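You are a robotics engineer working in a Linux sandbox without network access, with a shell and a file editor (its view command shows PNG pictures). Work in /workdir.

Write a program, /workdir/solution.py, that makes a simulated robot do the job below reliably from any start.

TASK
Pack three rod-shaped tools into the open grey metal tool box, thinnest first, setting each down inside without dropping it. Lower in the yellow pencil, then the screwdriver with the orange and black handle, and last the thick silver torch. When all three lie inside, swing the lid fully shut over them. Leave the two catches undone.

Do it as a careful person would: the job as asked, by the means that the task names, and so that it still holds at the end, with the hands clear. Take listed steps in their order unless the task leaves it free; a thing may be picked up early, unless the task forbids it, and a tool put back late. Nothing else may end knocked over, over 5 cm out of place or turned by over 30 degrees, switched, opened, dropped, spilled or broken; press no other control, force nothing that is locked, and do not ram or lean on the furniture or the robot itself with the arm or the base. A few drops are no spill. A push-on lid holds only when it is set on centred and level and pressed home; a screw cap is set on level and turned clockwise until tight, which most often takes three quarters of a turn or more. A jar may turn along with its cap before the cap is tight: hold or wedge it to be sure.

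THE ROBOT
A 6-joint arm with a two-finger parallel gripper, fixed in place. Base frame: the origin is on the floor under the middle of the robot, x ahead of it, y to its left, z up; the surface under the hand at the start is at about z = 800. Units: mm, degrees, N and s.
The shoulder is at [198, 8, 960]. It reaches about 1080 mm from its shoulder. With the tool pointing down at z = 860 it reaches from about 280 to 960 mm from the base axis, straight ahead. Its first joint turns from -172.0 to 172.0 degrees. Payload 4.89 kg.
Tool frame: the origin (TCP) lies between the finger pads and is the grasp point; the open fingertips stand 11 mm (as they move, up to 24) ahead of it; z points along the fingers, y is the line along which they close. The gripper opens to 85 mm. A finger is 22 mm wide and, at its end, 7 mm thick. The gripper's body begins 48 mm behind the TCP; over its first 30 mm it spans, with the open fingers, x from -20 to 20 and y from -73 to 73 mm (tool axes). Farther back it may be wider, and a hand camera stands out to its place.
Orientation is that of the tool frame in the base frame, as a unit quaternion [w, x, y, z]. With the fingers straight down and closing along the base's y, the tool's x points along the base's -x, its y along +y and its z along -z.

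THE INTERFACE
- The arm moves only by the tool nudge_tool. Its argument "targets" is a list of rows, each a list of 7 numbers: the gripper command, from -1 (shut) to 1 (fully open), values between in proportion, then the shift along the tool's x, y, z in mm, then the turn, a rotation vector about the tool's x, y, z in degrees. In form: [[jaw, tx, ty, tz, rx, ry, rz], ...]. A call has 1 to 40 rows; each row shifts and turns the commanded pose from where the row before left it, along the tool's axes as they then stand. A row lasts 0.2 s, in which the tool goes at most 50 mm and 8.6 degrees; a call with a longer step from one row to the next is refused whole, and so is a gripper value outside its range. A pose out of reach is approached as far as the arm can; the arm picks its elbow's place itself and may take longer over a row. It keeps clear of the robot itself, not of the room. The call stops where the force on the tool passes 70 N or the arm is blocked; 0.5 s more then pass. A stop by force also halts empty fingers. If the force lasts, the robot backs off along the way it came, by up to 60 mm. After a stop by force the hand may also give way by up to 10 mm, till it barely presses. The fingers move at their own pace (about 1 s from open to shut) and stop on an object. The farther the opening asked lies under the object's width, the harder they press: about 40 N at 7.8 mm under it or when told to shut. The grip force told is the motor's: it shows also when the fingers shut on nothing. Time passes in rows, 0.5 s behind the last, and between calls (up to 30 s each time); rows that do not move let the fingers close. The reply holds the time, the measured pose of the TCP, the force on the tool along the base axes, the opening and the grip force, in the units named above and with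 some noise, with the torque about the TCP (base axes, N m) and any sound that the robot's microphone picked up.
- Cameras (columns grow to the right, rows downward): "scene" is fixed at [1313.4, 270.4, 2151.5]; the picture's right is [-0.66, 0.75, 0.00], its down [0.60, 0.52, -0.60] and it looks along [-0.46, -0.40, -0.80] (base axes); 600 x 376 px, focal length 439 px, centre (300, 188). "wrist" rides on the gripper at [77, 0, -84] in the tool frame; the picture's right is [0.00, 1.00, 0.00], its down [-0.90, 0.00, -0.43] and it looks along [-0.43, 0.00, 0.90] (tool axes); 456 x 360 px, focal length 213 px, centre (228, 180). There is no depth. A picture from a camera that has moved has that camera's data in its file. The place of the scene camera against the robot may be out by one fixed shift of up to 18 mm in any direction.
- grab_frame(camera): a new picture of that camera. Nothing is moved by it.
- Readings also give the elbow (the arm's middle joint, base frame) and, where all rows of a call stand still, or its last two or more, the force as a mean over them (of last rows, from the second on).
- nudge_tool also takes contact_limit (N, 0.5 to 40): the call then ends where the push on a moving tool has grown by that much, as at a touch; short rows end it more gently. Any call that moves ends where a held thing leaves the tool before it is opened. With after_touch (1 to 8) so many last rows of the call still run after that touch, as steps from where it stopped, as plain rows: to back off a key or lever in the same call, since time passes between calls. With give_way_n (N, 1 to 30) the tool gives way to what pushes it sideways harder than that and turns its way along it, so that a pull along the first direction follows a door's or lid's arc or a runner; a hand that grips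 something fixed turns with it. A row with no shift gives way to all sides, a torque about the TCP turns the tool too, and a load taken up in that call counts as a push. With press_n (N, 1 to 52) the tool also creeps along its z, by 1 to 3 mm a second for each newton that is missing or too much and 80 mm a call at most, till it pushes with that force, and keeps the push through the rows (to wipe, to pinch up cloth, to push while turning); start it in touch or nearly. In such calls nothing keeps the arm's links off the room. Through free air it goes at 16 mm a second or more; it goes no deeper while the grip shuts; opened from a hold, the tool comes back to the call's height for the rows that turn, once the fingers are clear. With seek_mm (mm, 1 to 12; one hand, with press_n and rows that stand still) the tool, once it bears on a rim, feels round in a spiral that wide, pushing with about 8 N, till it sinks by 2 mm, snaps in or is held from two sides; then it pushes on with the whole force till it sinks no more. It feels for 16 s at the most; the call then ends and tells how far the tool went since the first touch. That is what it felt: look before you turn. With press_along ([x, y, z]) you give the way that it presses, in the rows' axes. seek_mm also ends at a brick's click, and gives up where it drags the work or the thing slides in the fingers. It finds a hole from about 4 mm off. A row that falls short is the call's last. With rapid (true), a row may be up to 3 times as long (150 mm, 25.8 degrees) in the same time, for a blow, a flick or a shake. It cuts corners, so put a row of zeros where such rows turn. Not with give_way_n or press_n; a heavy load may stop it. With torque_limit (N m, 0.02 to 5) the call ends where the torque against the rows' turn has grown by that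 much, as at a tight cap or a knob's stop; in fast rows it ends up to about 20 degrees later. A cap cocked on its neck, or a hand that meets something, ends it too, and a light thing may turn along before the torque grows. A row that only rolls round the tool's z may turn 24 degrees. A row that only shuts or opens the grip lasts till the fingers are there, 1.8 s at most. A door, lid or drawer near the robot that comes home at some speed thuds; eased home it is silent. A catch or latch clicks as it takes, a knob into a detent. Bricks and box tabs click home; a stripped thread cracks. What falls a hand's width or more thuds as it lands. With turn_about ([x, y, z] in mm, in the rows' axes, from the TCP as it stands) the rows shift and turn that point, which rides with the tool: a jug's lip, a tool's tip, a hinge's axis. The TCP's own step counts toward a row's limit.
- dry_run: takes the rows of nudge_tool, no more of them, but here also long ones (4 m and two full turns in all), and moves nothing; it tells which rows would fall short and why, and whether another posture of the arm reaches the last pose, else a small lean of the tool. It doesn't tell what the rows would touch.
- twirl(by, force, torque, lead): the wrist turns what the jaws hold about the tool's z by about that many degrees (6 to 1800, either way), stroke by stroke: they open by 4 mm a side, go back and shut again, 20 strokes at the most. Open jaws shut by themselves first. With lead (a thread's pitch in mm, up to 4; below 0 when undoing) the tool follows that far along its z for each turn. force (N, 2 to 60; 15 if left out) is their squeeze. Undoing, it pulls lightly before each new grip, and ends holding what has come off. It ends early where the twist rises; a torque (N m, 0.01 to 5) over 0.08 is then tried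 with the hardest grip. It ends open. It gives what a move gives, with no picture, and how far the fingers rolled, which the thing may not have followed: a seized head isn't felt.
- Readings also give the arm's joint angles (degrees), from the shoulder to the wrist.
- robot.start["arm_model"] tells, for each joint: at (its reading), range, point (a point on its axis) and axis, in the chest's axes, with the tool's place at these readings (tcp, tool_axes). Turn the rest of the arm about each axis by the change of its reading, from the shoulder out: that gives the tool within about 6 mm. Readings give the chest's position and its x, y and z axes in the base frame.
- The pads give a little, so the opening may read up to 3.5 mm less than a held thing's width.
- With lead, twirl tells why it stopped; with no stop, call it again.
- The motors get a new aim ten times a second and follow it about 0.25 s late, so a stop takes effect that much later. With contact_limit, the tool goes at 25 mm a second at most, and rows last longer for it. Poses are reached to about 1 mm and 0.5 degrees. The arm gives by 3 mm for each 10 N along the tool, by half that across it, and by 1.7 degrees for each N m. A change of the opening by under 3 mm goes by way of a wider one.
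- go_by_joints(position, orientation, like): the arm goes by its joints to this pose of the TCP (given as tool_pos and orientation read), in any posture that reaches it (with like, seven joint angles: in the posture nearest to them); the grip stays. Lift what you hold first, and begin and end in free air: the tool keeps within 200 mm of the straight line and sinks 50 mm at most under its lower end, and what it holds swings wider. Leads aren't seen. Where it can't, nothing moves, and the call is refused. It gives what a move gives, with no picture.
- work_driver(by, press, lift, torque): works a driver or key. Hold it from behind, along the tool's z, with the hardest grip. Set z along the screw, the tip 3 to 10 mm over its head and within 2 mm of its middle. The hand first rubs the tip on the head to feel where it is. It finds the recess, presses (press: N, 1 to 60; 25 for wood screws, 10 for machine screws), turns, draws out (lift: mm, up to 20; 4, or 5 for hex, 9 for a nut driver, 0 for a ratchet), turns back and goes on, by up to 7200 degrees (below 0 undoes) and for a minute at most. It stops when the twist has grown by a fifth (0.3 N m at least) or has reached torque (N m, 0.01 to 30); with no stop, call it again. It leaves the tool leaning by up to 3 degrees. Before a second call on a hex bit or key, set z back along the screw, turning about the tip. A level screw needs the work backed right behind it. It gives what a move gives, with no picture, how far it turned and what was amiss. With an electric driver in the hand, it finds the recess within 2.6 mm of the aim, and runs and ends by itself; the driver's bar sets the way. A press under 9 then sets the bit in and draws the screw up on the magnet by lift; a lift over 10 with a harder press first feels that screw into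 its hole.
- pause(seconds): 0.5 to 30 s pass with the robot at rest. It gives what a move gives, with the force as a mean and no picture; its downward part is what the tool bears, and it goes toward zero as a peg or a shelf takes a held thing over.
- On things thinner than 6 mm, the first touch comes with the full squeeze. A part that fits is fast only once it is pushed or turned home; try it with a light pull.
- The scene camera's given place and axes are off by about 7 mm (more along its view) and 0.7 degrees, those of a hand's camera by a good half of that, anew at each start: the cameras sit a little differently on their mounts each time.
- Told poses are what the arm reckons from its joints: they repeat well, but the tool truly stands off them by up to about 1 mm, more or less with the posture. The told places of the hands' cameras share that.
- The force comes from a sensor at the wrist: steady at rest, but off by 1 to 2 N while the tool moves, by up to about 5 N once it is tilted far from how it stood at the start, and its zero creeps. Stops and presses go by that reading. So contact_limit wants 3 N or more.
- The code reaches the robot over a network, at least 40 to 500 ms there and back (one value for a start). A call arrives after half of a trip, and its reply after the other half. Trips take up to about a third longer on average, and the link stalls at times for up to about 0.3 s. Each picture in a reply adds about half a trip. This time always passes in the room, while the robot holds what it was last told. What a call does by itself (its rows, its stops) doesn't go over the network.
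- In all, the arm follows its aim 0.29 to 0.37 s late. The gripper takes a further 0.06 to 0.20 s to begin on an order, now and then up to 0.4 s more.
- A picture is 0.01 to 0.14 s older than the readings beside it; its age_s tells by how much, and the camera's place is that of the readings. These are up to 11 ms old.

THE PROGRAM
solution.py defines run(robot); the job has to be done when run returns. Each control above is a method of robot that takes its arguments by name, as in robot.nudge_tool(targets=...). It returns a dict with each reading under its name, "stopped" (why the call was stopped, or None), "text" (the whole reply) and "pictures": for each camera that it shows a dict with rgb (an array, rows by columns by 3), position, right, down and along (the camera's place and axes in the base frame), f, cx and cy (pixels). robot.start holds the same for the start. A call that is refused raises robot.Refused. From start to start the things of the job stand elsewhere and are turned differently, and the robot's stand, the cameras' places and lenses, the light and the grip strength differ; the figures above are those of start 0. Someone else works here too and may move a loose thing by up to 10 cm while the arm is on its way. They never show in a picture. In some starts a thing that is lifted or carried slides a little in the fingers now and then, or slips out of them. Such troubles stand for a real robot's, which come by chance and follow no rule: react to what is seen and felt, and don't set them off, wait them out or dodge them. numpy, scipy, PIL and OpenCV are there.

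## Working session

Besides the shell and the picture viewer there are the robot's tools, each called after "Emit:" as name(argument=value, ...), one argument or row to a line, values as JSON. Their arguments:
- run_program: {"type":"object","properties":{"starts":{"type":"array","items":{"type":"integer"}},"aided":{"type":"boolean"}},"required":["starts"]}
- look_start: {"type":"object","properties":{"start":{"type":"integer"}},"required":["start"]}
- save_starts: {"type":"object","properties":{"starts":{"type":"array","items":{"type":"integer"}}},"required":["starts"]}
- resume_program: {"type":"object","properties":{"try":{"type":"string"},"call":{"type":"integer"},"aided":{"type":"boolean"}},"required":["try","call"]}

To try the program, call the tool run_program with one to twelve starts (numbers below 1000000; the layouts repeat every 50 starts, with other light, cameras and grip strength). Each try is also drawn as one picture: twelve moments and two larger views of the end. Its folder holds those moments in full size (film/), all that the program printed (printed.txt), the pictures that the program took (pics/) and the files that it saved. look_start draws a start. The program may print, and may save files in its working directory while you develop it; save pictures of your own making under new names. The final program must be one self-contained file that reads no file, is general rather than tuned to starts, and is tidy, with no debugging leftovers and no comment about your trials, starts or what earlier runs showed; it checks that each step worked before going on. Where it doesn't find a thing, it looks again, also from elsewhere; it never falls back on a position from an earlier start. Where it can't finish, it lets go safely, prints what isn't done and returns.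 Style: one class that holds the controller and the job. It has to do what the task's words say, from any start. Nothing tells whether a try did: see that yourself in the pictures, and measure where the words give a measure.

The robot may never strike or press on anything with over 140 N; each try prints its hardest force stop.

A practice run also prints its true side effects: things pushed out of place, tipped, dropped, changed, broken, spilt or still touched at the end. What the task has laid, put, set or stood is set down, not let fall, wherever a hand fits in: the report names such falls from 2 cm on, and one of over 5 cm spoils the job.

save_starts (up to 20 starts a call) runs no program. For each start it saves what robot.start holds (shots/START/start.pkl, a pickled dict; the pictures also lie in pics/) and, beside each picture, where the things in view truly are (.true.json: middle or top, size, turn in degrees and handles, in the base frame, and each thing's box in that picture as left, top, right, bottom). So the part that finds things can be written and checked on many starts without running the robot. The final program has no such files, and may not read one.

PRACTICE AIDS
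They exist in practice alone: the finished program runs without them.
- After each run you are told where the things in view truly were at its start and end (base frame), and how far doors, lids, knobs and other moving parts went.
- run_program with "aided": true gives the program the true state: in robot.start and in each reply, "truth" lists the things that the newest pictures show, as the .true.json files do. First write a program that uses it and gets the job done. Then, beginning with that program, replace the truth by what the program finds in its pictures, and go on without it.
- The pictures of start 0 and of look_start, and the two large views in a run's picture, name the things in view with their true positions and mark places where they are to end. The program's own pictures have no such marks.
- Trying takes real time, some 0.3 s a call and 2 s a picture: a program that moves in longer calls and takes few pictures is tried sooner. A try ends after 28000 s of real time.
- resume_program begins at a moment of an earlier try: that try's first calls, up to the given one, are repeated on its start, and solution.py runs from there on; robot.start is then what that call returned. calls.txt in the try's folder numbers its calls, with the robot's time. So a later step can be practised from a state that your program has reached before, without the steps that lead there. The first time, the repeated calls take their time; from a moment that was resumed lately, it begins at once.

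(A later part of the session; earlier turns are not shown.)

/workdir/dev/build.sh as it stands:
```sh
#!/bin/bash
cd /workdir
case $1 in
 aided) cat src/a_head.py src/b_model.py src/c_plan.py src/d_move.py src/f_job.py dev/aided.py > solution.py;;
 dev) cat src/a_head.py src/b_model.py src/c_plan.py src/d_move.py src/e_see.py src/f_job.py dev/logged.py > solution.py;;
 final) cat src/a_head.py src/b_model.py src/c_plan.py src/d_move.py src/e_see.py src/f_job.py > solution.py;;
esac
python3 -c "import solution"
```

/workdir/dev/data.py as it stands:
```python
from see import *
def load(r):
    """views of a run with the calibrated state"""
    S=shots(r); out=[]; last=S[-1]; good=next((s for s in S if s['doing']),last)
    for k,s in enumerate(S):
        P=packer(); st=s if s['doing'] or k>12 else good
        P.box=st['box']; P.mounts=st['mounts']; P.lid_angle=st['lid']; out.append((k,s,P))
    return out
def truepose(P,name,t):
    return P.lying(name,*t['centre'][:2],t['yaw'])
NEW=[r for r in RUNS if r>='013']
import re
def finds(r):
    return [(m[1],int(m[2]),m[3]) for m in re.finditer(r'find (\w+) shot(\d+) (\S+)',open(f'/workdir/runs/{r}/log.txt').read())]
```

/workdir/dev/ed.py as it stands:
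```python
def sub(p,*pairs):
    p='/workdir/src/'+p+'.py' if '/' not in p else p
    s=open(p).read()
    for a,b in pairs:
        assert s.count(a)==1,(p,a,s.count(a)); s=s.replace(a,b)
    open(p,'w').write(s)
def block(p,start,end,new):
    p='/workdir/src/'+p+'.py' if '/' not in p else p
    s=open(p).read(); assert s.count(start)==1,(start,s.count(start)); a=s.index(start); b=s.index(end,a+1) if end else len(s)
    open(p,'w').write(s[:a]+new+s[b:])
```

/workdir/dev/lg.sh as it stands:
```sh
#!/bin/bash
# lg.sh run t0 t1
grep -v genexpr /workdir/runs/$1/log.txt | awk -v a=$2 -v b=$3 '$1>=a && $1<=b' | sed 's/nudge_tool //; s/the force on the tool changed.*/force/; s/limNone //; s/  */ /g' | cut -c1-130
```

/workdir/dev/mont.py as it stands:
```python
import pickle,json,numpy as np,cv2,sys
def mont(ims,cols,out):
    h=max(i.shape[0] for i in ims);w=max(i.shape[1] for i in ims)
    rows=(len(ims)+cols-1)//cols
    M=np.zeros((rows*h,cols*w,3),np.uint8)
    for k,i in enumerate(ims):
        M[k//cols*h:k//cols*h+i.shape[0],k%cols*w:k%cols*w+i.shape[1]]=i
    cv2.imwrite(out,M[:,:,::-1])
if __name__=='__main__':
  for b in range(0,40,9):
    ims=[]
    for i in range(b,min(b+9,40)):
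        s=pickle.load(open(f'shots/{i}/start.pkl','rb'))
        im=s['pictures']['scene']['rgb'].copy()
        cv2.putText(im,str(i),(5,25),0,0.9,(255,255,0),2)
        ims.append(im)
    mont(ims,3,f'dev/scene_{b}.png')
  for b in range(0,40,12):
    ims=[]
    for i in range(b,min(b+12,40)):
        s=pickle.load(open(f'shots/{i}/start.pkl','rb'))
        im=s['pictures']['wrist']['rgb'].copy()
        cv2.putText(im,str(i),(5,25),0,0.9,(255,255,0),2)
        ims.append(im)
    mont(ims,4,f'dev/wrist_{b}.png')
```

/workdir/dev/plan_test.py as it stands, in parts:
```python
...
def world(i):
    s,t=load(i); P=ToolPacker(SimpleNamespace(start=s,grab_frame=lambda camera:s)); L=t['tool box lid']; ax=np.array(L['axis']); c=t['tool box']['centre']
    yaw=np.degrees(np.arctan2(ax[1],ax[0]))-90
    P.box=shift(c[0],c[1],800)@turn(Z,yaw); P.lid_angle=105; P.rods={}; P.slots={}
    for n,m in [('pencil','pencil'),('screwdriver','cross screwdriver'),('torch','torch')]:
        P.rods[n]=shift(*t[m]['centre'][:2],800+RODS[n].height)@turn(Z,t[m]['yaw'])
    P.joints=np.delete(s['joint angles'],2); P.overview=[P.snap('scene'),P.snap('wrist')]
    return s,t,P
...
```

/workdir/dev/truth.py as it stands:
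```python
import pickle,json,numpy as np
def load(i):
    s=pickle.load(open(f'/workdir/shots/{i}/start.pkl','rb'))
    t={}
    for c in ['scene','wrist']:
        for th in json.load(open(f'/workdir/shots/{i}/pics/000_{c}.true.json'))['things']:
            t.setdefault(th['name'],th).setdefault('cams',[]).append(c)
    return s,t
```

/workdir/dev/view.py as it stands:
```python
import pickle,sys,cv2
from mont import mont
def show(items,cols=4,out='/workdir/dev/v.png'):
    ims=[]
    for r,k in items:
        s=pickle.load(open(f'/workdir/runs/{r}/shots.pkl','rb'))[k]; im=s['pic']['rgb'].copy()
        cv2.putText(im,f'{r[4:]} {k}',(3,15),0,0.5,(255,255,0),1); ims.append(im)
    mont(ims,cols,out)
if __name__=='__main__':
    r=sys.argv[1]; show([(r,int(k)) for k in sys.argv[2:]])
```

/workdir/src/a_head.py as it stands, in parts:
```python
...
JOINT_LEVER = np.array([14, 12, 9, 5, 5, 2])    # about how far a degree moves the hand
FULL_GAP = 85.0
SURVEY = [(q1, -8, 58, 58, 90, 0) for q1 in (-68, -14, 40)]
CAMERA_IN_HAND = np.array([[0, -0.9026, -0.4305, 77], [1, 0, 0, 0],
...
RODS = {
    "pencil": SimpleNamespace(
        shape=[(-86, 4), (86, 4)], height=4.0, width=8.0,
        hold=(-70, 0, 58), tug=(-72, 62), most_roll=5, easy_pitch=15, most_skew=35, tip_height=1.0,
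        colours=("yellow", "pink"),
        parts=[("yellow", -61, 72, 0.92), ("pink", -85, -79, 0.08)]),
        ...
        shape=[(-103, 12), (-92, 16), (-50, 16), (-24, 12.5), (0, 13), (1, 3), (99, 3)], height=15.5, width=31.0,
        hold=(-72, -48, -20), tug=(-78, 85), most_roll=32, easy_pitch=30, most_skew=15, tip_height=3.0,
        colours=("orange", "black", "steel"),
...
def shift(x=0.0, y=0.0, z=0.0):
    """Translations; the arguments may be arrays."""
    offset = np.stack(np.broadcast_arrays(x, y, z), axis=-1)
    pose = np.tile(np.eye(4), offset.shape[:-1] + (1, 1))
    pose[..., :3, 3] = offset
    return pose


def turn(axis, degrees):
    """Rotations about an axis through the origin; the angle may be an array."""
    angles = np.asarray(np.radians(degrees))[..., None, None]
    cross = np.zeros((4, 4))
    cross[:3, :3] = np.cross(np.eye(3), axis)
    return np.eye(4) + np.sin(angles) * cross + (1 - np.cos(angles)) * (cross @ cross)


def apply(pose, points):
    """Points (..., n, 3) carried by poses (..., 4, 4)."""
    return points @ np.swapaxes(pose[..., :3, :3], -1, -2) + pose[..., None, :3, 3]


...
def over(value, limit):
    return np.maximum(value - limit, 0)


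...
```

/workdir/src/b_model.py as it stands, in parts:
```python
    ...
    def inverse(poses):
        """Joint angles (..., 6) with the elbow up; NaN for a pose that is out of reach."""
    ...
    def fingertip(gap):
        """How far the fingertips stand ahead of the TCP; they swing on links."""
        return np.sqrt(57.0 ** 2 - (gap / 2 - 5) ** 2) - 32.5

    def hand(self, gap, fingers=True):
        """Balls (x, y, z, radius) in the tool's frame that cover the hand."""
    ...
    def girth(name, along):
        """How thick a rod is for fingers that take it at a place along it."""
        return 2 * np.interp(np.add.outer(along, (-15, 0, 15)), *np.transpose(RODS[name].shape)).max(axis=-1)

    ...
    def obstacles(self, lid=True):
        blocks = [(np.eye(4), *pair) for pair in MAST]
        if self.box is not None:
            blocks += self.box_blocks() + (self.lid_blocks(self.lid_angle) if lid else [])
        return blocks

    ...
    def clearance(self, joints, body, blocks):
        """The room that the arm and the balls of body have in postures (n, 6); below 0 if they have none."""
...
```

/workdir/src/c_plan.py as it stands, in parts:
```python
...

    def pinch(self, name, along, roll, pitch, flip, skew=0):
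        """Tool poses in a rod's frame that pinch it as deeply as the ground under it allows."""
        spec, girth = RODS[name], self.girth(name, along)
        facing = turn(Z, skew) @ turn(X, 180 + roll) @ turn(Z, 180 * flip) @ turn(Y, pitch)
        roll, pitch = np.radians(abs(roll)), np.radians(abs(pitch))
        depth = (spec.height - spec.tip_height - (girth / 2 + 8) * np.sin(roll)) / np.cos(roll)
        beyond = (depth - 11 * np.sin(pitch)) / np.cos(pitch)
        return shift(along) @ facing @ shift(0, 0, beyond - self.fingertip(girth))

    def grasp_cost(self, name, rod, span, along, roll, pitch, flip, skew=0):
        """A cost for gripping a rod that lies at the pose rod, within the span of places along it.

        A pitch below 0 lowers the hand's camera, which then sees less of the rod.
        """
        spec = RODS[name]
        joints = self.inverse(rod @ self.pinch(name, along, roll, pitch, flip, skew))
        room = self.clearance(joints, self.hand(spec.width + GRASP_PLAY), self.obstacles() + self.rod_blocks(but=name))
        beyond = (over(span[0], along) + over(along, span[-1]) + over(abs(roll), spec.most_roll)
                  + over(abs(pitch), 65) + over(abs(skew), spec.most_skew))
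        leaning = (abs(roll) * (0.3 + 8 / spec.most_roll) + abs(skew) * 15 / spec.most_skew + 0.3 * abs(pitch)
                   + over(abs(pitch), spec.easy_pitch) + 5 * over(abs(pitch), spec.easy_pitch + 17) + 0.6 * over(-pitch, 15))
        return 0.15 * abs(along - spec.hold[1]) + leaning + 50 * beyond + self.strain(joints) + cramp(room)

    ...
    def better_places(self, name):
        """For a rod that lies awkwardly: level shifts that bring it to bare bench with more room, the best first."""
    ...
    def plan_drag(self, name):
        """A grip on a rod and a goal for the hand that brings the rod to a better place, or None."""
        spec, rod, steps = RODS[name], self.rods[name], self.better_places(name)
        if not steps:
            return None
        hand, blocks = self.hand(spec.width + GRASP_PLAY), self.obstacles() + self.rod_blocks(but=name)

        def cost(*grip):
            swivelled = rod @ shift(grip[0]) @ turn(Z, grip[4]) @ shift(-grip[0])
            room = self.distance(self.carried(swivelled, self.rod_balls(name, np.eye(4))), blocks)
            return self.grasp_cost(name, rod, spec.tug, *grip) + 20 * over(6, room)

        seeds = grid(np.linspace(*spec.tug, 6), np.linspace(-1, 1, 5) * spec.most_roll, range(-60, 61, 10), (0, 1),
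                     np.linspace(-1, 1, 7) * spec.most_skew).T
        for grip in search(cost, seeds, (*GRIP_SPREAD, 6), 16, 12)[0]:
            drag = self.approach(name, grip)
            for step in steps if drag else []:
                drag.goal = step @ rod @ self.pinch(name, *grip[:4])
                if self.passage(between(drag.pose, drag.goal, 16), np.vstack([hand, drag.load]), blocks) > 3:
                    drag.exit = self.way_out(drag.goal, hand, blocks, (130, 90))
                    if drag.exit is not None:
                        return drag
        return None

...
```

Emit:
run_program(
  starts=[112,162,208,114,150,167,145,116,125,137],
  aided=true,
)

```text
start 112: the program ran to its end; ended at 241 s after 80 calls; force stops 0; side effects: none; picture: runs/021_start112/film.png
truly, at the start (base frame, mm): pencil middle [288.0, -353.0, 804.0], turned 19.0 degrees; tool box middle [450.0, -651.0, 866.0], turned -90.0 degrees; cross screwdriver middle [519.0, -836.0, 815.0], turned -171.0 degrees; torch middle [369.0, -180.0, 822.0], turned 147.0 degrees; tool box lid middle [450.0, -810.0, 1025.0], turned to 105.0 degrees (shut 0.0, open 105.0)
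truly, at the end (base frame, mm): tool box middle [450.0, -651.0, 866.0], turned -90.0 degrees; cross screwdriver middle [519.0, -837.0, 815.0], turned -164.0 degrees; torch middle [369.0, -180.0, 822.0], turned 147.0 degrees; tool box lid middle [450.0, -810.0, 1025.0], turned to 105.0 degrees (shut 0.0, open 105.0); meter on key middle [528.0, -1020.0, 825.0], slid to -0.0 (shut 0.0, open 2.0); right tool box catch middle [340.0, -520.0, 891.0], turned to 80.0 degrees (shut 0.0, open 80.0); moisture meter middle [560.0, -1020.0, 813.0], turned -90.0 degrees; rubber stamp middle [530.0, -1110.0, 839.0], turned -82.0 degrees
truly, parts that move: tool box lid turns from 0 (shut) to 105 (open) degrees: 105 at the start, 105 to 105 on the way, 105 at the end; left tool box catch turns from 0 (shut) to 80 (open) degrees: 80 at the start, 80 to 80 on the way, 80 at the end; right tool box catch turns from 0 (shut) to 80 (open) degrees: 80 at the start, 80 to 80 on the way, 80 at the end; gauge plunger slides from 0 (shut) to 40 (open) mm: -0 at the start, -0 to -0 on the way, -0 at the end; meter on key slides from 0 (shut) to 2 (open) mm: -0 at the start, -0 to -0 on the way, -0 at the end
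84 PICK FAILED pencil
158 DRAG screwdriver [85. 16. 58.  1.  1.] [-245.  -35.]
182 PICK FAILED screwdriver
187 DRAG screwdriver [85. 18. 58.  1.  0.] [-245.  -35.]
209 PICK FAILED screwdriver
214 DRAG screwdriver [85. 21. 57.  1. -0.] [-245.  -35.]
236 PICK FAILED screwdriver
Stopped: the screwdriver is out of reach. Not done: screwdriver into the box, torch into the box, shut the lid.
real 339s

start 162: the program ran to its end; ended at 283 s after 95 calls; force stops 0; side effects: none; picture: runs/021_start162/film.png
truly, at the start (base frame, mm): pencil middle [288.0, -353.0, 804.0], turned 19.0 degrees; tool box middle [450.0, -651.0, 866.0], turned -90.0 degrees; cross screwdriver middle [519.0, -836.0, 815.0], turned -170.0 degrees; torch middle [369.0, -180.0, 822.0], turned 147.0 degrees; tool box lid middle [450.0, -810.0, 1025.0], turned to 105.0 degrees (shut 0.0, open 105.0)
truly, at the end (base frame, mm): pencil middle [335.0, -654.0, 807.0], turned 128.0 degrees; tool box middle [450.0, -651.0, 866.0], turned -90.0 degrees; cross screwdriver middle [518.0, -832.0, 815.0], turned -166.0 degrees; torch middle [369.0, -180.0, 822.0], turned 147.0 degrees; tool box lid middle [450.0, -810.0, 1025.0], turned to 105.0 degrees (shut 0.0, open 105.0); meter on key middle [528.0, -1020.0, 825.0], slid to -0.0 (shut 0.0, open 2.0); moisture meter middle [560.0, -1020.0, 813.0], turned -90.0 degrees; rubber stamp middle [530.0, -1110.0, 839.0], turned -82.0 degrees; right tool box catch middle [340.0, -520.0, 891.0], turned to 80.0 degrees (shut 0.0, open 80.0)
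truly, parts that move: tool box lid turns from 0 (shut) to 105 (open) degrees: 105 at the start, 105 to 105 on the way, 105 at the end; left tool box catch turns from 0 (shut) to 80 (open) degrees: 80 at the start, 80 to 80 on the way, 80 at the end; right tool box catch turns from 0 (shut) to 80 (open) degrees: 80 at the start, 80 to 80 on the way, 80 at the end; meter on key slides from 0 (shut) to 2 (open) mm: -0 at the start, -0 to -0 on the way, -0 at the end
81 PICK FAILED pencil
199 DRAG screwdriver [85. 15. 59.  1.  1.] [-280.  -35.]
222 PICK FAILED screwdriver
227 DRAG screwdriver [85. 16. 58.  1. -0.] [-280.  -35.]
252 PICK FAILED screwdriver
257 DRAG screwdriver [85. 17. 58.  1. -0.] [-280.  -35.]
278 PICK FAILED screwdriver
Stopped: the screwdriver is out of reach. Not done: screwdriver into the box, torch into the box, shut the lid.
real 353s

start 208: the program ran to its end; ended at 319 s after 94 calls; force stops 0; side effects: pencil was let fall 3 cm into its place; cross screwdriver was let fall 3 cm into its place; picture: runs/021_start208/film.png
truly, at the start (base frame, mm): pencil middle [588.0, -242.0, 804.0], turned 109.0 degrees; tool box middle [424.0, -595.0, 866.0], turned 138.0 degrees; cross screwdriver middle [103.0, -799.0, 815.0], turned -155.0 degrees; torch middle [732.0, -138.0, 822.0], turned 126.0 degrees; tool box lid middle [305.0, -489.0, 1025.0], turned to 105.0 degrees (shut 0.0, open 105.0)
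truly, at the end (base frame, mm): tool box middle [424.0, -595.0, 866.0], turned 138.0 degrees; tool box lid middle [428.0, -598.0, 962.0], turned to -0.0 degrees (shut 0.0, open 105.0); right tool box catch middle [595.0, -600.0, 891.0], turned to 80.0 degrees (shut 0.0, open 80.0); left tool box catch middle [448.0, -764.0, 891.0], turned to 80.0 degrees (shut 0.0, open 80.0)
truly, parts that move: tool box lid turns from 0 (shut) to 105 (open) degrees: 105 at the start, -0 to 105 on the way, -0 at the end; right tool box catch turns from 0 (shut) to 80 (open) degrees: 80 at the start, 80 to 80 on the way, 80 at the end; left tool box catch turns from 0 (shut) to 80 (open) degrees: 80 at the start, 80 to 80 on the way, 80 at the end; gauge plunger slides from 0 (shut) to 40 (open) mm: -0 at the start, -0 to -0 on the way, -0 at the end; meter on key slides from 0 (shut) to 2 (open) mm: -0 at the start, -0 to -0 on the way, -0 at the end
The three tools lie in the box and its lid is shut.
real 373s

start 114: the program ran to its end; ended at 328 s after 87 calls; force stops 0; side effects: none; picture: runs/021_start114/film.png
truly, at the start (base frame, mm): pencil middle [267.0, -335.0, 804.0], turned 58.0 degrees; tool box middle [450.0, -651.0, 866.0], turned -90.0 degrees; cross screwdriver middle [465.0, -843.0, 815.0], turned 26.0 degrees; torch middle [353.0, -155.0, 822.0], turned 126.0 degrees; tool box lid middle [450.0, -810.0, 1025.0], turned to 105.0 degrees (shut 0.0, open 105.0)
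truly, at the end (base frame, mm): pencil middle [357.0, -631.0, 807.0], turned 36.0 degrees; tool box middle [450.0, -651.0, 866.0], turned -90.0 degrees; cross screwdriver middle [397.0, -966.0, 812.0], turned -101.0 degrees; torch middle [353.0, -155.0, 822.0], turned 126.0 degrees; tool box lid middle [450.0, -810.0, 1025.0], turned to 105.0 degrees (shut 0.0, open 105.0); meter on key middle [528.0, -1020.0, 825.0], slid to -0.0 (shut 0.0, open 2.0); moisture meter middle [560.0, -1020.0, 813.0], turned -90.0 degrees; rubber stamp middle [530.0, -1110.0, 839.0], turned -82.0 degrees; right tool box catch middle [340.0, -520.0, 891.0], turned to 80.0 degrees (shut 0.0, open 80.0)
truly, parts that move: tool box lid turns from 0 (shut) to 105 (open) degrees: 105 at the start, 105 to 105 on the way, 105 at the end; left tool box catch turns from 0 (shut) to 80 (open) degrees: 80 at the start, 80 to 80 on the way, 80 at the end; right tool box catch turns from 0 (shut) to 80 (open) degrees: 80 at the start, 80 to 80 on the way, 80 at the end; meter on key slides from 0 (shut) to 2 (open) mm: -0 at the start, -0 to -0 on the way, -0 at the end
134 DRAG screwdriver [-78. -31. -39.   1.   0.] [-175.    0.]
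153 PICK FAILED screwdriver
163 DRAG screwdriver [-78. -30. -39.   1.   0.] [-175.    0.]
188   #52 nudge_tool rows23 lim12 -> [ 290.6 -876.4  843.7] F[-1.6 -0.5  0.6] gap0.0 stopped in row 12: the held thing left the tool; the command 
216 DRAG screwdriver [-49.  42. -24.   1.  15.] [-172.   41.]
300   #79 nudge_tool rows3 limNone -> [ 380.8 -894.2  847. ] F[-1.9 -1.8  1. ] gap0.0 stopped in row 3: the held thing left the tool; the commande 
302 LAY FAILED screwdriver
Stopped: the screwdriver is out of reach. Not done: screwdriver into the box, torch into the box, shut the lid.
real 441s

start 150: the program ran to its end; ended at 305 s after 93 calls; force stops 0; side effects: none; picture: runs/021_start150/film.png
truly, at the start (base frame, mm): pencil middle [441.0, -136.0, 804.0], turned 0.0 degrees; tool box middle [703.0, -437.0, 866.0], turned -47.0 degrees; cross screwdriver middle [312.0, -334.0, 815.0], turned 87.0 degrees; torch middle [822.0, 161.0, 822.0], turned 138.0 degrees; tool box lid middle [812.0, -554.0, 1025.0], turned to 105.0 degrees (shut 0.0, open 105.0)
truly, at the end (base frame, mm): tool box middle [703.0, -437.0, 866.0], turned -47.0 degrees; tool box lid middle [700.0, -434.0, 962.0], turned to -0.0 degrees (shut 0.0, open 105.0); right tool box catch middle [534.0, -417.0, 891.0], turned to 80.0 degrees (shut 0.0, open 80.0); gauge plunger middle [891.0, -509.0, 962.0], slid to -0.0 (shut 0.0, open 40.0); left tool box catch middle [695.0, -267.0, 891.0], turned to 80.0 degrees (shut 0.0, open 80.0)
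truly, parts that move: tool box lid turns from 0 (shut) to 105 (open) degrees: 105 at the start, -0 to 105 on the way, -0 at the end; left tool box catch turns from 0 (shut) to 80 (open) degrees: 80 at the start, 80 to 80 on the way, 80 at the end; right tool box catch turns from 0 (shut) to 80 (open) degrees: 80 at the start, 80 to 80 on the way, 80 at the end; meter on key slides from 0 (shut) to 2 (open) mm: -0 at the start, -0 to -0 on the way, -0 at the end; gauge plunger slides from 0 (shut) to 40 (open) mm: -0 at the start, -0 to -0 on the way, -0 at the end
The three tools lie in the box and its lid is shut.
real 359s

start 167: the program ran to its end; ended at 360 s after 102 calls; force stops 0; side effects: none; picture: runs/021_start167/film.png
truly, at the start (base frame, mm): pencil middle [391.0, 452.0, 804.0], turned 147.0 degrees; tool box middle [783.0, 344.0, 866.0], turned 38.0 degrees; cross screwdriver middle [1045.0, -28.0, 815.0], turned -101.0 degrees; torch middle [348.0, 650.0, 822.0], turned -176.0 degrees; tool box lid middle [910.0, 441.0, 1025.0], turned to 105.0 degrees (shut 0.0, open 105.0)
truly, at the end (base frame, mm): tool box middle [783.0, 344.0, 866.0], turned 38.0 degrees; tool box lid middle [779.0, 341.0, 962.0], turned to -0.0 degrees (shut 0.0, open 105.0); left tool box catch middle [612.0, 351.0, 891.0], turned to 80.0 degrees (shut 0.0, open 80.0); right tool box catch middle [746.0, 177.0, 891.0], turned to 80.0 degrees (shut 0.0, open 80.0)
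truly, parts that move: tool box lid turns from 0 (shut) to 105 (open) degrees: 105 at the start, -0 to 105 on the way, -0 at the end; right tool box catch turns from 0 (shut) to 80 (open) degrees: 80 at the start, 80 to 80 on the way, 80 at the end; left tool box catch turns from 0 (shut) to 80 (open) degrees: 80 at the start, 80 to 80 on the way, 80 at the end; gauge plunger slides from 0 (shut) to 40 (open) mm: -0 at the start, -0 to -0 on the way, -0 at the end; meter on key slides from 0 (shut) to 2 (open) mm: -0 at the start, -0 to -0 on the way, -0 at the end
159 PICK FAILED screwdriver
The three tools lie in the box and its lid is shut.
real 401s

start 145: the program ran to its end; ended at 294 s after 93 calls; force stops 0; side effects: none; picture: runs/021_start145/film.png
truly, at the start (base frame, mm): pencil middle [454.0, 441.0, 804.0], turned -31.0 degrees; tool box middle [857.0, 351.0, 866.0], turned 48.0 degrees; cross screwdriver middle [924.0, -107.0, 815.0], turned -5.0 degrees; torch middle [451.0, 601.0, 822.0], turned -45.0 degrees; tool box lid middle [964.0, 469.0, 1025.0], turned to 105.0 degrees (shut 0.0, open 105.0)
truly, at the end (base frame, mm): tool box middle [857.0, 351.0, 866.0], turned 48.0 degrees; tool box lid middle [853.0, 347.0, 962.0], turned to -0.0 degrees (shut 0.0, open 105.0); left tool box catch middle [687.0, 328.0, 891.0], turned to 80.0 degrees (shut 0.0, open 80.0); right tool box catch middle [850.0, 180.0, 891.0], turned to 80.0 degrees (shut 0.0, open 80.0)
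truly, parts that move: tool box lid turns from 0 (shut) to 105 (open) degrees: 105 at the start, -0 to 105 on the way, -0 at the end; left tool box catch turns from 0 (shut) to 80 (open) degrees: 80 at the start, 80 to 80 on the way, 80 at the end; right tool box catch turns from 0 (shut) to 80 (open) degrees: 80 at the start, 80 to 80 on the way, 80 at the end; meter on key slides from 0 (shut) to 2 (open) mm: -0 at the start, -0 to -0 on the way, -0 at the end
The three tools lie in the box and its lid is shut.
real 366s

start 116: the program ran to its end; ended at 304 s after 96 calls; force stops 0; side effects: none; picture: runs/021_start116/film.png
truly, at the start (base frame, mm): pencil middle [521.0, -429.0, 804.0], turned 41.0 degrees; tool box middle [389.0, -835.0, 866.0], turned -49.0 degrees; cross screwdriver middle [-13.0, -824.0, 815.0], turned 125.0 degrees; torch middle [656.0, -363.0, 822.0], turned 45.0 degrees; tool box lid middle [494.0, -956.0, 1025.0], turned to 105.0 degrees (shut 0.0, open 105.0)
truly, at the end (base frame, mm): tool box middle [389.0, -835.0, 866.0], turned -49.0 degrees; tool box lid middle [385.0, -832.0, 962.0], turned to -0.0 degrees (shut 0.0, open 105.0); left tool box catch middle [386.0, -665.0, 891.0], turned to 80.0 degrees (shut 0.0, open 80.0); right tool box catch middle [220.0, -809.0, 891.0], turned to 80.0 degrees (shut 0.0, open 80.0)
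truly, parts that move: tool box lid turns from 0 (shut) to 105 (open) degrees: 105 at the start, -0 to 105 on the way, -0 at the end; left tool box catch turns from 0 (shut) to 80 (open) degrees: 80 at the start, 80 to 80 on the way, 80 at the end; right tool box catch turns from 0 (shut) to 80 (open) degrees: 80 at the start, 80 to 80 on the way, 80 at the end; gauge plunger slides from 0 (shut) to 40 (open) mm: -0 at the start, -0 to -0 on the way, -0 at the end; meter on key slides from 0 (shut) to 2 (open) mm: -0 at the start, -0 to -0 on the way, -0 at the end
The three tools lie in the box and its lid is shut.
real 330s

start 125: the program ran to its end; ended at 302 s after 96 calls; force stops 0; side effects: none; picture: runs/021_start125/film.png
truly, at the start (base frame, mm): pencil middle [340.0, -465.0, 804.0], turned 113.0 degrees; tool box middle [440.0, -813.0, 866.0], turned -51.0 degrees; cross screwdriver middle [155.0, -811.0, 815.0], turned 28.0 degrees; torch middle [629.0, -218.0, 822.0], turned -148.0 degrees; tool box lid middle [542.0, -937.0, 1025.0], turned to 105.0 degrees (shut 0.0, open 105.0)
truly, at the end (base frame, mm): tool box middle [440.0, -813.0, 866.0], turned -51.0 degrees; tool box lid middle [437.0, -810.0, 962.0], turned to -0.0 degrees (shut 0.0, open 105.0); left tool box catch middle [443.0, -643.0, 891.0], turned to 80.0 degrees (shut 0.0, open 80.0); right tool box catch middle [272.0, -782.0, 891.0], turned to 80.0 degrees (shut 0.0, open 80.0)
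truly, parts that move: tool box lid turns from 0 (shut) to 105 (open) degrees: 105 at the start, -0 to 105 on the way, -0 at the end; left tool box catch turns from 0 (shut) to 80 (open) degrees: 80 at the start, 80 to 80 on the way, 80 at the end; right tool box catch turns from 0 (shut) to 80 (open) degrees: 80 at the start, 80 to 80 on the way, 80 at the end; meter on key slides from 0 (shut) to 2 (open) mm: -0 at the start, -0 to -0 on the way, -0 at the end
The three tools lie in the box and its lid is shut.
real 362s

start 137: the program ran to its end; ended at 334 s after 95 calls; force stops 0; side effects: none; picture: runs/021_start137/film.png
truly, at the start (base frame, mm): pencil middle [579.0, 80.0, 804.0], turned 61.0 degrees; tool box middle [865.0, -386.0, 866.0], turned 0.0 degrees; cross screwdriver middle [656.0, -799.0, 815.0], turned 64.0 degrees; torch middle [554.0, 304.0, 822.0], turned 31.0 degrees; tool box lid middle [1024.0, -387.0, 1025.0], turned to 105.0 degrees (shut 0.0, open 105.0)
truly, at the end (base frame, mm): tool box middle [865.0, -386.0, 866.0], turned 0.0 degrees; tool box lid middle [860.0, -386.0, 962.0], turned to -0.0 degrees (shut 0.0, open 105.0); left tool box catch middle [734.0, -276.0, 891.0], turned to 80.0 degrees (shut 0.0, open 80.0); right tool box catch middle [734.0, -496.0, 891.0], turned to 80.0 degrees (shut 0.0, open 80.0); gauge plunger middle [1090.0, -230.0, 962.0], slid to -0.0 (shut 0.0, open 40.0)
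truly, parts that move: tool box lid turns from 0 (shut) to 105 (open) degrees: 105 at the start, -0 to 105 on the way, -0 at the end; left tool box catch turns from 0 (shut) to 80 (open) degrees: 80 at the start, 80 to 80 on the way, 80 at the end; right tool box catch turns from 0 (shut) to 80 (open) degrees: 80 at the start, 80 to 80 on the way, 80 at the end; count key slides from 0 (shut) to 6 (open) mm: -0 at the start, -0 to -0 on the way, -0 at the end; meter on key slides from 0 (shut) to 2 (open) mm: -0 at the start, -0 to -0 on the way, -0 at the end; gauge plunger slides from 0 (shut) to 40 (open) mm: -0 at the start, -0 to -0 on the way, -0 at the end
The three tools lie in the box and its lid is shut.
real 360s
```

```bash
cd /workdir; dev/lg.sh 021_start112 155 210 | cut -c1-100; echo; dev/lg.sh 021_start114 176 330 | grep -v "rows1 ->"| cut -c1-110; cd dev; python3 -c "
from view import show
from data import finds
a=[k for n,k,w in finds('021_start112') if n=='screwdriver' and k>7]; b=[k for n,k,w in finds('021_start114') if n=='screwdriver' and k>7]; print(a,b)
show([('021_start112',k) for k in a[:4]]+[('021_start114',k) for k in b[:8]])"
```

```text
 158.4 #47 rows19 -> [ 233.5 -884.2 969.1] F[ 0.4 -1.2 -1. ] gap85.2 
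 158.4 find screwdriver shot16 locate m0.86 [ 515. -836.] err 4 z815
 158.4 DRAG screwdriver [85. 16. 58. 1. 1.] [-245. -35.]
 163.6 #49 rows1 -> [ 233.2 -884.3 969.3] F[ 0.5 -1. -1. ] gap30.4 
 166.4 #50 rows9 -> [ 308. -900.3 888.3] F[ 0.9 -1.4 -0.6] gap30.4 
 170.6 #51 rows7 lim10 -> [ 370.3 -869.9 851.4] F[ 0.7 -1.7 -0.4] gap30.4 
 170.6 find screwdriver shot17 still_there m0.23 [ 515. -837.] off 4 err 6 z815
 174.9 #53 rows5 lim10 -> [ 410.8 -850.4 827.8] F[ 0.7 -1.5 -1.1] gap30.4 
 174.9 find screwdriver shot18 still_there m0.42 [ 518. -836.] off 4 err 1 z815
 178.0 #55 rows1 -> [ 410.9 -850.7 827.8] F[ 1. -1.5 -1. ] gap0.0 
 179.8 #56 rows1 -> [ 410.9 -850.7 827.8] F[ 0.7 -1.6 -0.9] gap30.0 
 182.2 #57 rows7 -> [ 307.4 -900.9 887.3] F[ 1.1 -1.1 -1. ] gap30.0 
 182.2 PICK FAILED screwdriver
 185.4 #58 rows6 -> [ 229. -882.6 971.4] F[ 0.2 -1.1 -1.2] gap30.0 
 187.4 #59 rows1 -> [ 228.8 -882.7 971.1] F[ 0.4 -1.1 -1.2] gap85.2 
 187.4 find screwdriver shot19 locate m0.85 [ 515. -836.] err 5 z815
 187.4 DRAG screwdriver [85. 18. 58. 1. 0.] [-245. -35.]
 192.6 #61 rows1 -> [ 228.8 -882.7 971.1] F[ 0.4 -1.4 -1.2] gap30.4 
 195.6 #62 rows9 -> [ 307.5 -904.7 888.1] F[ 0.4 -1.6 -1. ] gap30.4 
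 199.8 #63 rows7 lim10 -> [ 370.8 -873.7 851. ] F[ 0.5 -1.6 -1.1] gap30.4 
 202.8 #64 rows5 lim10 -> [ 411.4 -854.7 828.2] F[ 0.5 -1.5 -1.3] gap30.4 
 204.6 #65 rows1 -> [ 411.4 -854.6 828.2] F[ 0.7 -1.4 -1.2] gap0.0 
 206.4 #66 rows1 -> [ 411.4 -854.6 828.2] F[ 0.6 -1.6 -1.3] gap30.0 
 208.8 #67 rows7 -> [ 306.7 -904.3 887.3] F[ 0.8 -1.1 -1.3] gap30.0 
 208.8 PICK FAILED screwdriver

 178.6 #49 rows7 lim10 -> [ 330.7 -891. 869.6] F[-1.5 -1.1 1. ] gap56.2 
 181.6 #50 rows5 lim10 -> [ 365.7 -875.6 836.2] F[-2. -1.1 1.3] gap56.2 
 187.9 #52 rows23 lim12 -> [ 290.6 -876.4 843.7] F[-1.6 -0.5 0.6] gap0.0 stopped in row 12: the held thing lef
 196.9 #53 rows18 lim12 -> [ 274. -915.4 919.6] F[-0.9 -1.1 0.2] gap0.0 
 205.5 #54 rows35 -> [ 190.8 -843.7 978. ] F[-0.8 -1. 1.1] gap0.0 
 207.9 find screwdriver shot16 locate m0.92 [ 399. -959.] err 5 z812
 215.5 #57 rows23 -> [ 297. -947.3 978.6] F[-1.6 -0.8 0. ] gap85.1 
 215.5 find screwdriver shot17 locate m0.85 [ 398. -959.] err 4 z812
 215.5 DRAG screwdriver [-49. 42. -24. 1. 15.] [-172. 41.]
 222.4 #60 rows5 -> [ 373. -936. 921.8] F[-2.3 -1.3 0.4] gap56.2 
 225.0 #61 rows4 lim10 -> [ 373.2 -921.1 884.8] F[-2. -1.2 0.7] gap56.2 
 225.0 find screwdriver shot18 still_there m0.51 [ 398. -954.] off 7 err 10 z812
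 229.4 #63 rows5 lim10 -> [ 372.5 -902.7 838.8] F[-1.3 -1.1 1.4] gap56.2 
 229.4 find screwdriver shot19 still_there m0.53 [ 396. -950.] off 10 err 12 z812
 234.5 #66 rows24 lim12 -> [ 370.7 -902.9 843. ] F[-2.2 -0.8 0.5] gap0.0 stopped in row 3: force
 239.0 #67 rows8 lim12 -> [ 372.9 -935.8 920.6] F[-1.7 -0.4 0.4] gap0.0 
 243.6 #68 rows14 -> [ 269.8 -944. 970.2] F[-1.3 -0.6 -0.2] gap0.0 
 245.9 find screwdriver shot20 locate m0.95 [ 402. -960.] err 7 z812
 245.9 pick screwdriver [-67. 48. 5. 0.] [ 28. -80. 295. -0. 0.] [ 433. -648. 851.] settle0
 287.3 #72 rows40 -> [ 373.9 -923.8 928.3] F[-1.8 -1.2 0.8] gap55.9 
 291.0 #74 rows4 lim10 -> [ 382.8 -907.2 884.3] F[-1.6 -1.3 0.8] gap55.9 
 291.0 find screwdriver shot21 still_there m0.48 [ 400. -967.] off 7 err 5 z812
 295.4 #76 rows5 lim10 -> [ 380.7 -889.7 838.1] F[-1.9 -1.9 3.9] gap55.9 
 295.4 find screwdriver shot22 still_there m0.63 [ 400. -964.] off 5 err 4 z812
 300.1 #79 rows3 -> [ 380.8 -894.2 847. ] F[-1.9 -1.8 1. ] gap0.0 stopped in row 3: the held thing left the to
 301.9 #80 rows4 -> [ 381.6 -921.5 920.6] F[-1.2 -1.3 0.1] gap0.0 
 301.9 LAY FAILED screwdriver
 309.0 #81 rows21 -> [ 450.2 -632. 1289.8] F[-0.8 -0.3 -0.6] gap0.0 
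 319.6 #84 rows26 -> [ 418.1 -640.3 1300.9] F[-0.8 0.3 0.5] gap85.1 
 319.6 check_box [ 449.7 -648.4] lid 105 support 0.73 err [-2.6 -0.3] 0.1 true lid 105.0
 319.6 find screwdriver shot23 pack m0.32 [1033. -503.] off 825 err 874 z812
 319.6 find screwdriver shot24 pack m0.32 [ 403. -587.] off 390 err 416 z812
 327.2 #86 rows19 -> [ 247.5 -929.2 970.3] F[-1.8 -0.3 0.3] gap85.1 
 327.2 find screwdriver shot25 locate m0.94 [ 400. -963.] err 5 z812
 327.2 pick screwdriver none
[16, 17, 18, 19, 20, 21] [13, 14, 15, 16, 17, 18, 19, 20, 21, 22, 23, 24, 25]
```

View /workdir/dev/v.png

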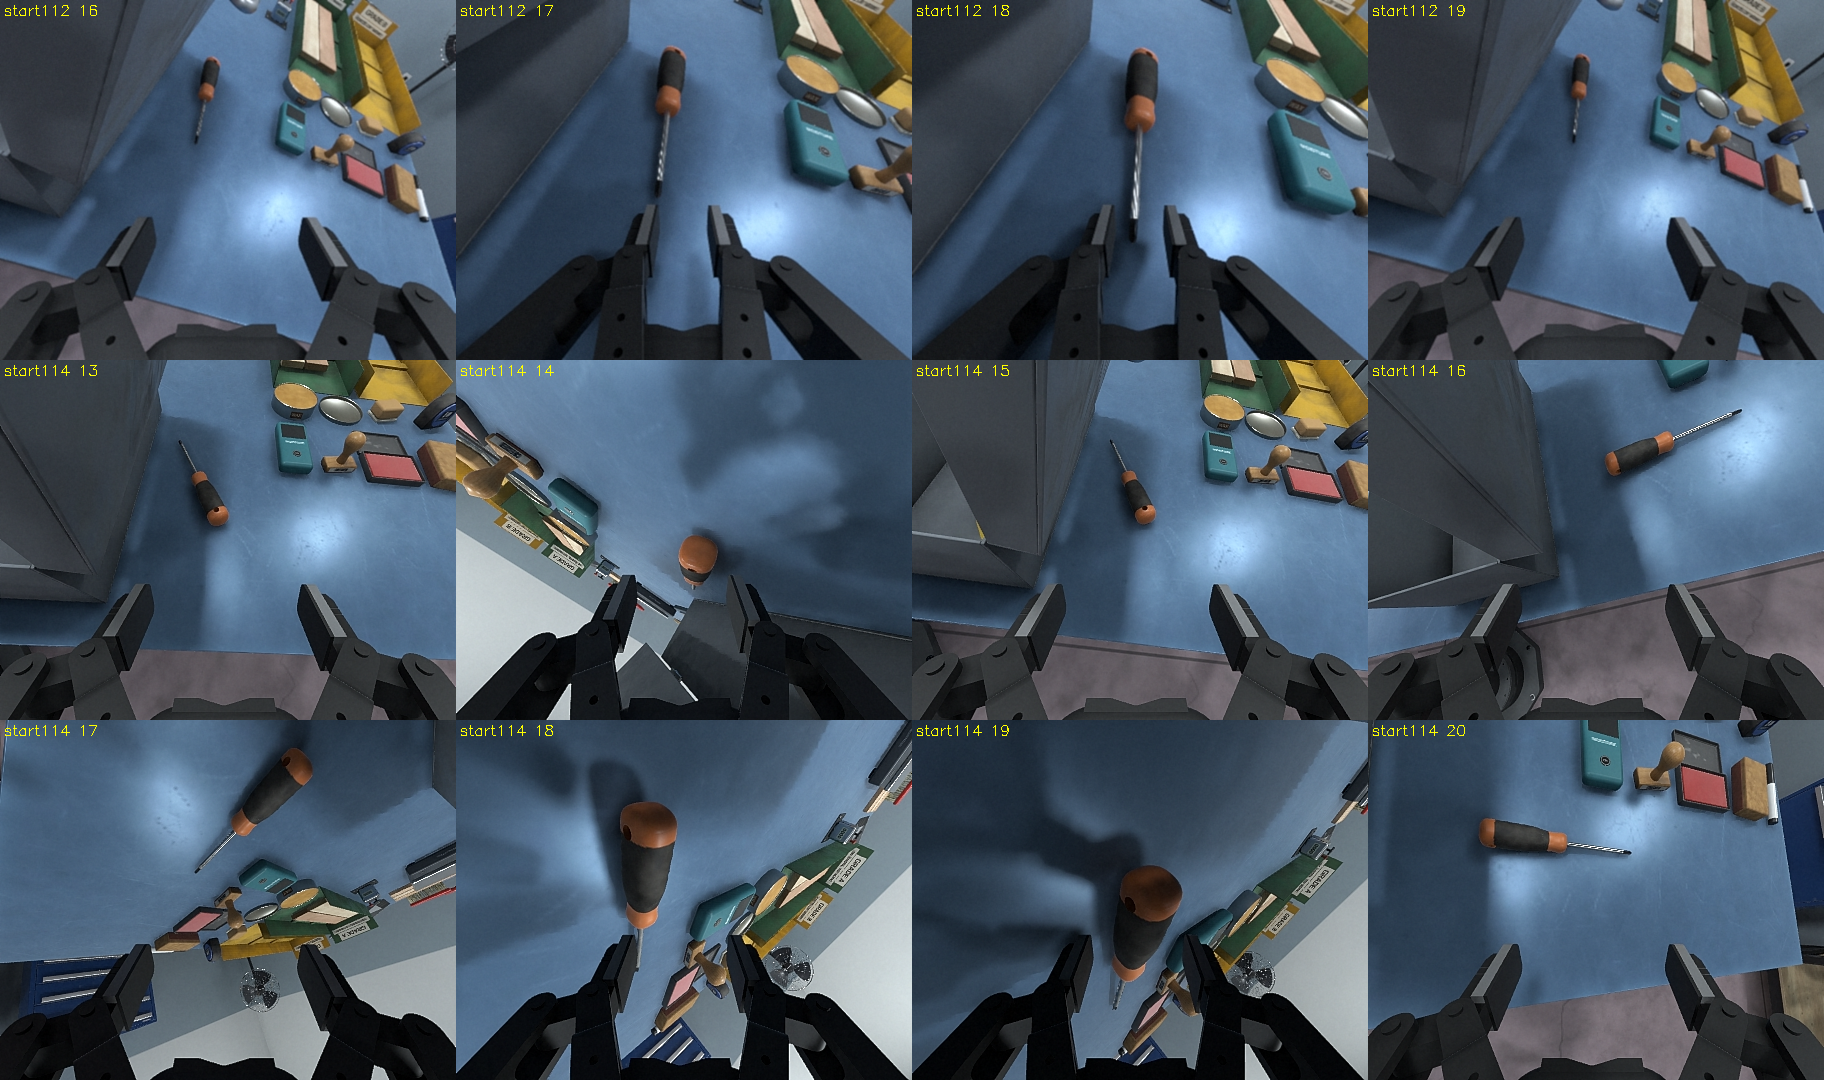

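```bash
cd /workdir/dev; cat > e6.py <<'E'
from ed import *
block('c_plan','    def pinch(','    def grasp_cost(','''    def bite(self, name, along, roll):
        """How far beyond a lying rod's axis the fingertips get before the lower one meets the ground."""
        spec, roll = RODS[name], np.radians(abs(roll))
        lift = np.maximum(spec.tip_height - 6 * roll, 1)
        return (spec.height - lift - (self.girth(name, along) / 2 + 7.5) * np.sin(roll)) / np.cos(roll)

    def pinch(self, name, along, roll, pitch, flip, skew=0):
        """Tool poses in a rod's frame that pinch it as deeply as can be, the pads bearing on it at along."""
        slope = np.radians(abs(pitch)) + 1e-9
        beyond = (self.bite(name, along, roll) - PAD / 2 * np.sin(slope)) / np.cos(slope)
        off_centre = over(PAD / 2, beyond / np.tan(slope)) / 2 / np.cos(slope) * np.sign(pitch)
        return (shift(along) @ turn(Z, skew) @ turn(X, 180 + roll) @ turn(Z, 180 * flip) @ shift(-off_centre)
                @ turn(Y, pitch) @ shift(0, 0, beyond - self.fingertip(self.girth(name, along))))

''')
sub('a_head',("FULL_GAP = 85.0\n","FULL_GAP, PAD = 85.0, 22.0\n"))
E
python3 e6.py; cat > t1.py <<'E'
from plan_test import *
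s,t,P=world(14)
for n,g in [('screwdriver',(-78,-31,-39,1)),('screwdriver',(-78,-31,39,0)),('screwdriver',(80,16,58,1)),('screwdriver',(-48,0,20,0)),('pencil',(0,0,20,0)),('pencil',(0,5,-35,1)),('torch',(-20,25,25,0))]:
    T=P.pinch(n,*g); w=P.girth(n,g[0]); tip=P.fingertip(w)
    c=apply(T,np.array([(x,0,tip) for x in (-11,11)])); o=apply(T,np.array([(x,y*(w/2+7),tip) for x in (-11,11) for y in (1,-1)]))
    print(n,g,'bite',P.bite(n,g[0],g[1]).round(1),'corners',c.round(1).tolist(),'lowest',(o[:,2].min()+RODS[n].height).round(1))
E
python3 t1.py
```

```text
screwdriver (-78, -31, -39, 1) bite 2.8 corners [[-84.1, 5.7, 9.5], [-101.2, -1.4, -2.4]] lowest 1.3
screwdriver (-78, -31, 39, 0) bite 2.8 corners [[-101.2, -1.4, -2.4], [-84.1, 5.7, 9.5]] lowest 1.3
screwdriver (80, 16, 58, 1) bite 11.7 corners [[89.7, 3.2, -11.3], [78.0, -1.9, 6.7]] lowest 1.5
screwdriver (-48, 0, 20, 0) bite 12.5 corners [[-55.2, -0.0, -12.5], [-34.5, -0.0, -5.0]] lowest 3.0
pencil (0, 0, 20, 0) bite 3.0 corners [[-17.7, -0.0, -3.0], [3.0, 0.0, 4.5]] lowest 1.0
pencil (0, 5, -35, 1) bite 2.0 corners [[-5.3, -0.9, 10.6], [-23.3, 0.2, -2.0]] lowest 1.0
torch (-20, 25, 25, 0) bite 12.2 corners [[-26.5, 5.1, -11.0], [-6.5, 1.2, -2.6]] lowest 1.6
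```

```bash
cd /workdir/dev; cat > e7.py <<'E'
from ed import *
sub('c_plan',("shift(-off_centre)","shift(off_centre)"),
('''        return 0.15 * abs(along - spec.hold[1]) + leaning + 50''','''        shallow = over(min(spec.width / 3, 7), self.bite(name, along, roll)) * (2 + 0.15 * abs(pitch))
        return 0.15 * abs(along - spec.hold[1]) + leaning + shallow + 50'''))
sub('a_head',("tug=(-72, 62)","tug=(-76, 66)"),("hold=(-70, 0, 58)","hold=(-72, 0, 62)"),("tug=(-78, 85)","tug=(-82, 80)"),("hold=(-72, -48, -20)","hold=(-74, -48, -20)"))
E
python3 e7.py; python3 t1.py;  OMP_NUM_THREADS=1 python3 plan_test.py 12 14 5 23 43 15 8 20 38 49 3 17 37 4
```

```text
screwdriver (-78, -31, -39, 1) bite 2.8 corners [[-61.5, 5.7, 9.5], [-78.6, -1.4, -2.4]] lowest 1.3
screwdriver (-78, -31, 39, 0) bite 2.8 corners [[-78.6, -1.4, -2.4], [-61.5, 5.7, 9.5]] lowest 1.3
screwdriver (80, 16, 58, 1) bite 11.7 corners [[74.3, 3.2, -11.3], [62.6, -1.9, 6.7]] lowest 1.5
screwdriver (-48, 0, 20, 0) bite 12.5 corners [[-55.2, -0.0, -12.5], [-34.5, -0.0, -5.0]] lowest 3.0
pencil (0, 0, 20, 0) bite 3.0 corners [[-3.6, -0.0, -3.0], [17.1, 0.0, 4.5]] lowest 1.0
pencil (0, 5, -35, 1) bite 2.0 corners [[17.3, -0.9, 10.6], [-0.7, 0.2, -2.0]] lowest 1.0
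torch (-20, 25, 25, 0) bite 12.2 corners [[-26.5, 5.1, -11.0], [-6.5, 1.2, -2.6]] lowest 1.6
12 | 0,0,5> | FAILg | -19,0,0> 22s
14 | 1,0,0> | DRAG(-82,-19,46,0,-11 by 2,-175) -48,-1,-14> | -20,0,0> 19s
 5 | DRAG(65,0,-31,0,-26 by 49,115) 2,0,14> | -48,1,-3> | -19,0,0> 24s
23 | DRAG(0,1,-21,0,-34 by 59,50) 0,1,-7> | -28,0,-29> | -18,0,14> 25s
43 | DRAG(-9,1,-14,0,-34 by 69,35) 0,0,-10> | -48,0,0> | -19,0,-6> 22s
15 | DRAG(66,0,21,1,0 by 49,99) 12,0,10> | -47,0,0> | -19,0,0> 20s
 8 | 60,-1,32> L27 r5 | -73,-19,2> L24 r5 s-8 | -49,18,-11> L26 r5 s-14 17s
20 | -60,0,15> L15 r5 | -20,-22,-22 r14> L10 r5 | -22,11,25> r6 17s
38 | 58,0,14> L15 r5 | -73,13,-3> L15 r6 | -34,3,9> L11 r6 16s
49 | -71,0,11> L15 r7 | -73,19,-6> L15 r5 | -22,-9,26> L9 r6 s-0 17s
 3 | 5,0,21> r10 | -20,-8,28> | -49,21,-12> L5 r10 s-0 19s
17 | 3,0,0> | -47,22,-4> | -20,0,0> 17s
37 | 0,0,8> | -27,-20,20> | -20,0,0> 18s
 4 | -8,0,15> | -22,0,-19> | -19,0,0> 19s
```

```bash
cd /workdir/dev; cat > t2.py <<'E'
from plan_test import *
s,t,P=world(12); n='screwdriver'; spec=RODS[n]; rod=P.rods[n]; P.rods.pop('pencil')
print('box',P.box[:3,3],'steps',len(P.better_places(n)))
r=np.random.default_rng(0)
seeds=np.c_[r.uniform((-82,-60,-80),(92,60,80),(60000,3)),r.integers(0,2,60000),r.uniform(-45,45,60000)]
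def parts(g):
    j=P.inverse(rod@P.pinch(n,*g)); out={}
    for nm,body in (('wide',P.hand(55)),('narrow',P.hand(30))):
        out[nm]=P.clearance(j,body,P.obstacles())
    return j,out
j,o=parts(seeds.T); ok=o['narrow']>0
print(ok.sum())
for lo,hi in ((-82,20),(20,60),(60,70),(70,80),(80,86),(86,92)):
    m=ok&(seeds[:,0]>lo)&(seeds[:,0]<=hi)&(P.bite(n,seeds[:,0],seeds[:,1])>4)
    for sk in (15,30,45):
        mm=m&(abs(seeds[:,4])<sk)
        if mm.any():
            i=np.flatnonzero(mm)[np.argmax(o['narrow'][mm])]; print(lo,hi,sk,mm.sum(),seeds[i].round(),'room',o['narrow'][i].round(),o['wide'][i].round(),j[i].round())
E
python3 t2.py
```

```text
box [ 450. -651.  800.] steps 60
44
70 80 30 4 [79. 58. 61.  1. 26.] room 6.0 6.0 [-90.  81.  22.  71.  18.  -4.]
70 80 45 6 [79. 58. 61.  1. 26.] room 6.0 6.0 [-90.  81.  22.  71.  18.  -4.]
80 86 15 2 [84. 24. 70.  1.  4.] room 3.0 3.0 [-90.  75.  38.  99.  18.  50.]
80 86 30 10 [ 85. -39.  69.   1. -22.] room 9.0 9.0 [-90.  74.  43. 113.  16. 127.]
80 86 45 15 [ 85. -39.  69.   1. -22.] room 9.0 9.0 [-90.  74.  43. 113.  16. 127.]
86 92 15 3 [ 91.  -2.  70.   1. -10.] room 6.0 6.0 [-90.  72.  46. 121.  20.  94.]
86 92 30 8 [88. 57. 59.  1. 27.] room 10.0 10.0 [-90.  79.  26.  76.  19.  -2.]
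86 92 45 12 [ 90. -58.  57.   1. -41.] room 16.0 16.0 [-91.  73.  48. 129.  17. 160.]
```

```bash
cd /workdir/dev; cat > e8.py <<'E'
from ed import *
sub('c_plan',("over(abs(pitch), 65)","over(abs(pitch), 72)"),("range(-60, 61, 10), (0, 1),\n","range(-70, 71, 10), (0, 1),\n"))
sub('a_head',("tug=(-82, 80)","tug=(-82, 86)"))
E
python3 e8.py; OMP_NUM_THREADS=1 python3 plan_test.py 12 14; sed -i 's/^seeds=.*/seeds=np.c_[r.uniform((70,-35,40),(92,35,80),(60000,3)),r.integers(0,2,60000),r.uniform(-35,35,60000)]/' t2.py; python3 t2.py
```

```text
12 | 0,0,5> | DRAG(86,22,71,1,2 by 34,-244) -41,0,30> | -20,0,0> 26s
14 | 1,0,0> | DRAG(-82,-19,46,0,-11 by 2,-175) -48,-1,-14> | -20,0,0> 19s
box [ 450. -651.  800.] steps 60
881
70 80 15 8 [ 80. -27.  73.   1. -14.] room 2.0 2.0 [-89.  75.  40. 106.  16. 109.]
70 80 30 22 [ 80. -30.  71.   1. -22.] room 3.0 3.0 [-89.  74.  48. 134.  17. 134.]
70 80 45 22 [ 80. -30.  71.   1. -22.] room 3.0 3.0 [-89.  74.  48. 134.  17. 134.]
80 86 15 188 [ 85. -28.  73.   1. -14.] room 6.0 6.0 [-90.  75.  40. 105.  15. 108.]
80 86 30 267 [ 85. -35.  70.   1. -25.] room 8.0 8.0 [-90.  74.  49. 138.  17. 142.]
80 86 45 267 [ 85. -35.  70.   1. -25.] room 8.0 8.0 [-90.  74.  49. 138.  17. 142.]
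86 92 15 443 [ 90. -33.  72.   1. -14.] room 11.0 11.0 [-90.  77.  34.  92.  16. 105.]
86 92 30 583 [ 91. -34.  68.   1. -20.] room 12.0 12.0 [-90.  74.  43. 112.  18. 121.]
86 92 45 592 [ 91. -34.  68.   1. -20.] room 12.0 12.0 [-90.  74.  43. 112.  18. 121.]
```

```bash
cd /workdir/dev; ./build.sh dev
```

```text
(no output)
```

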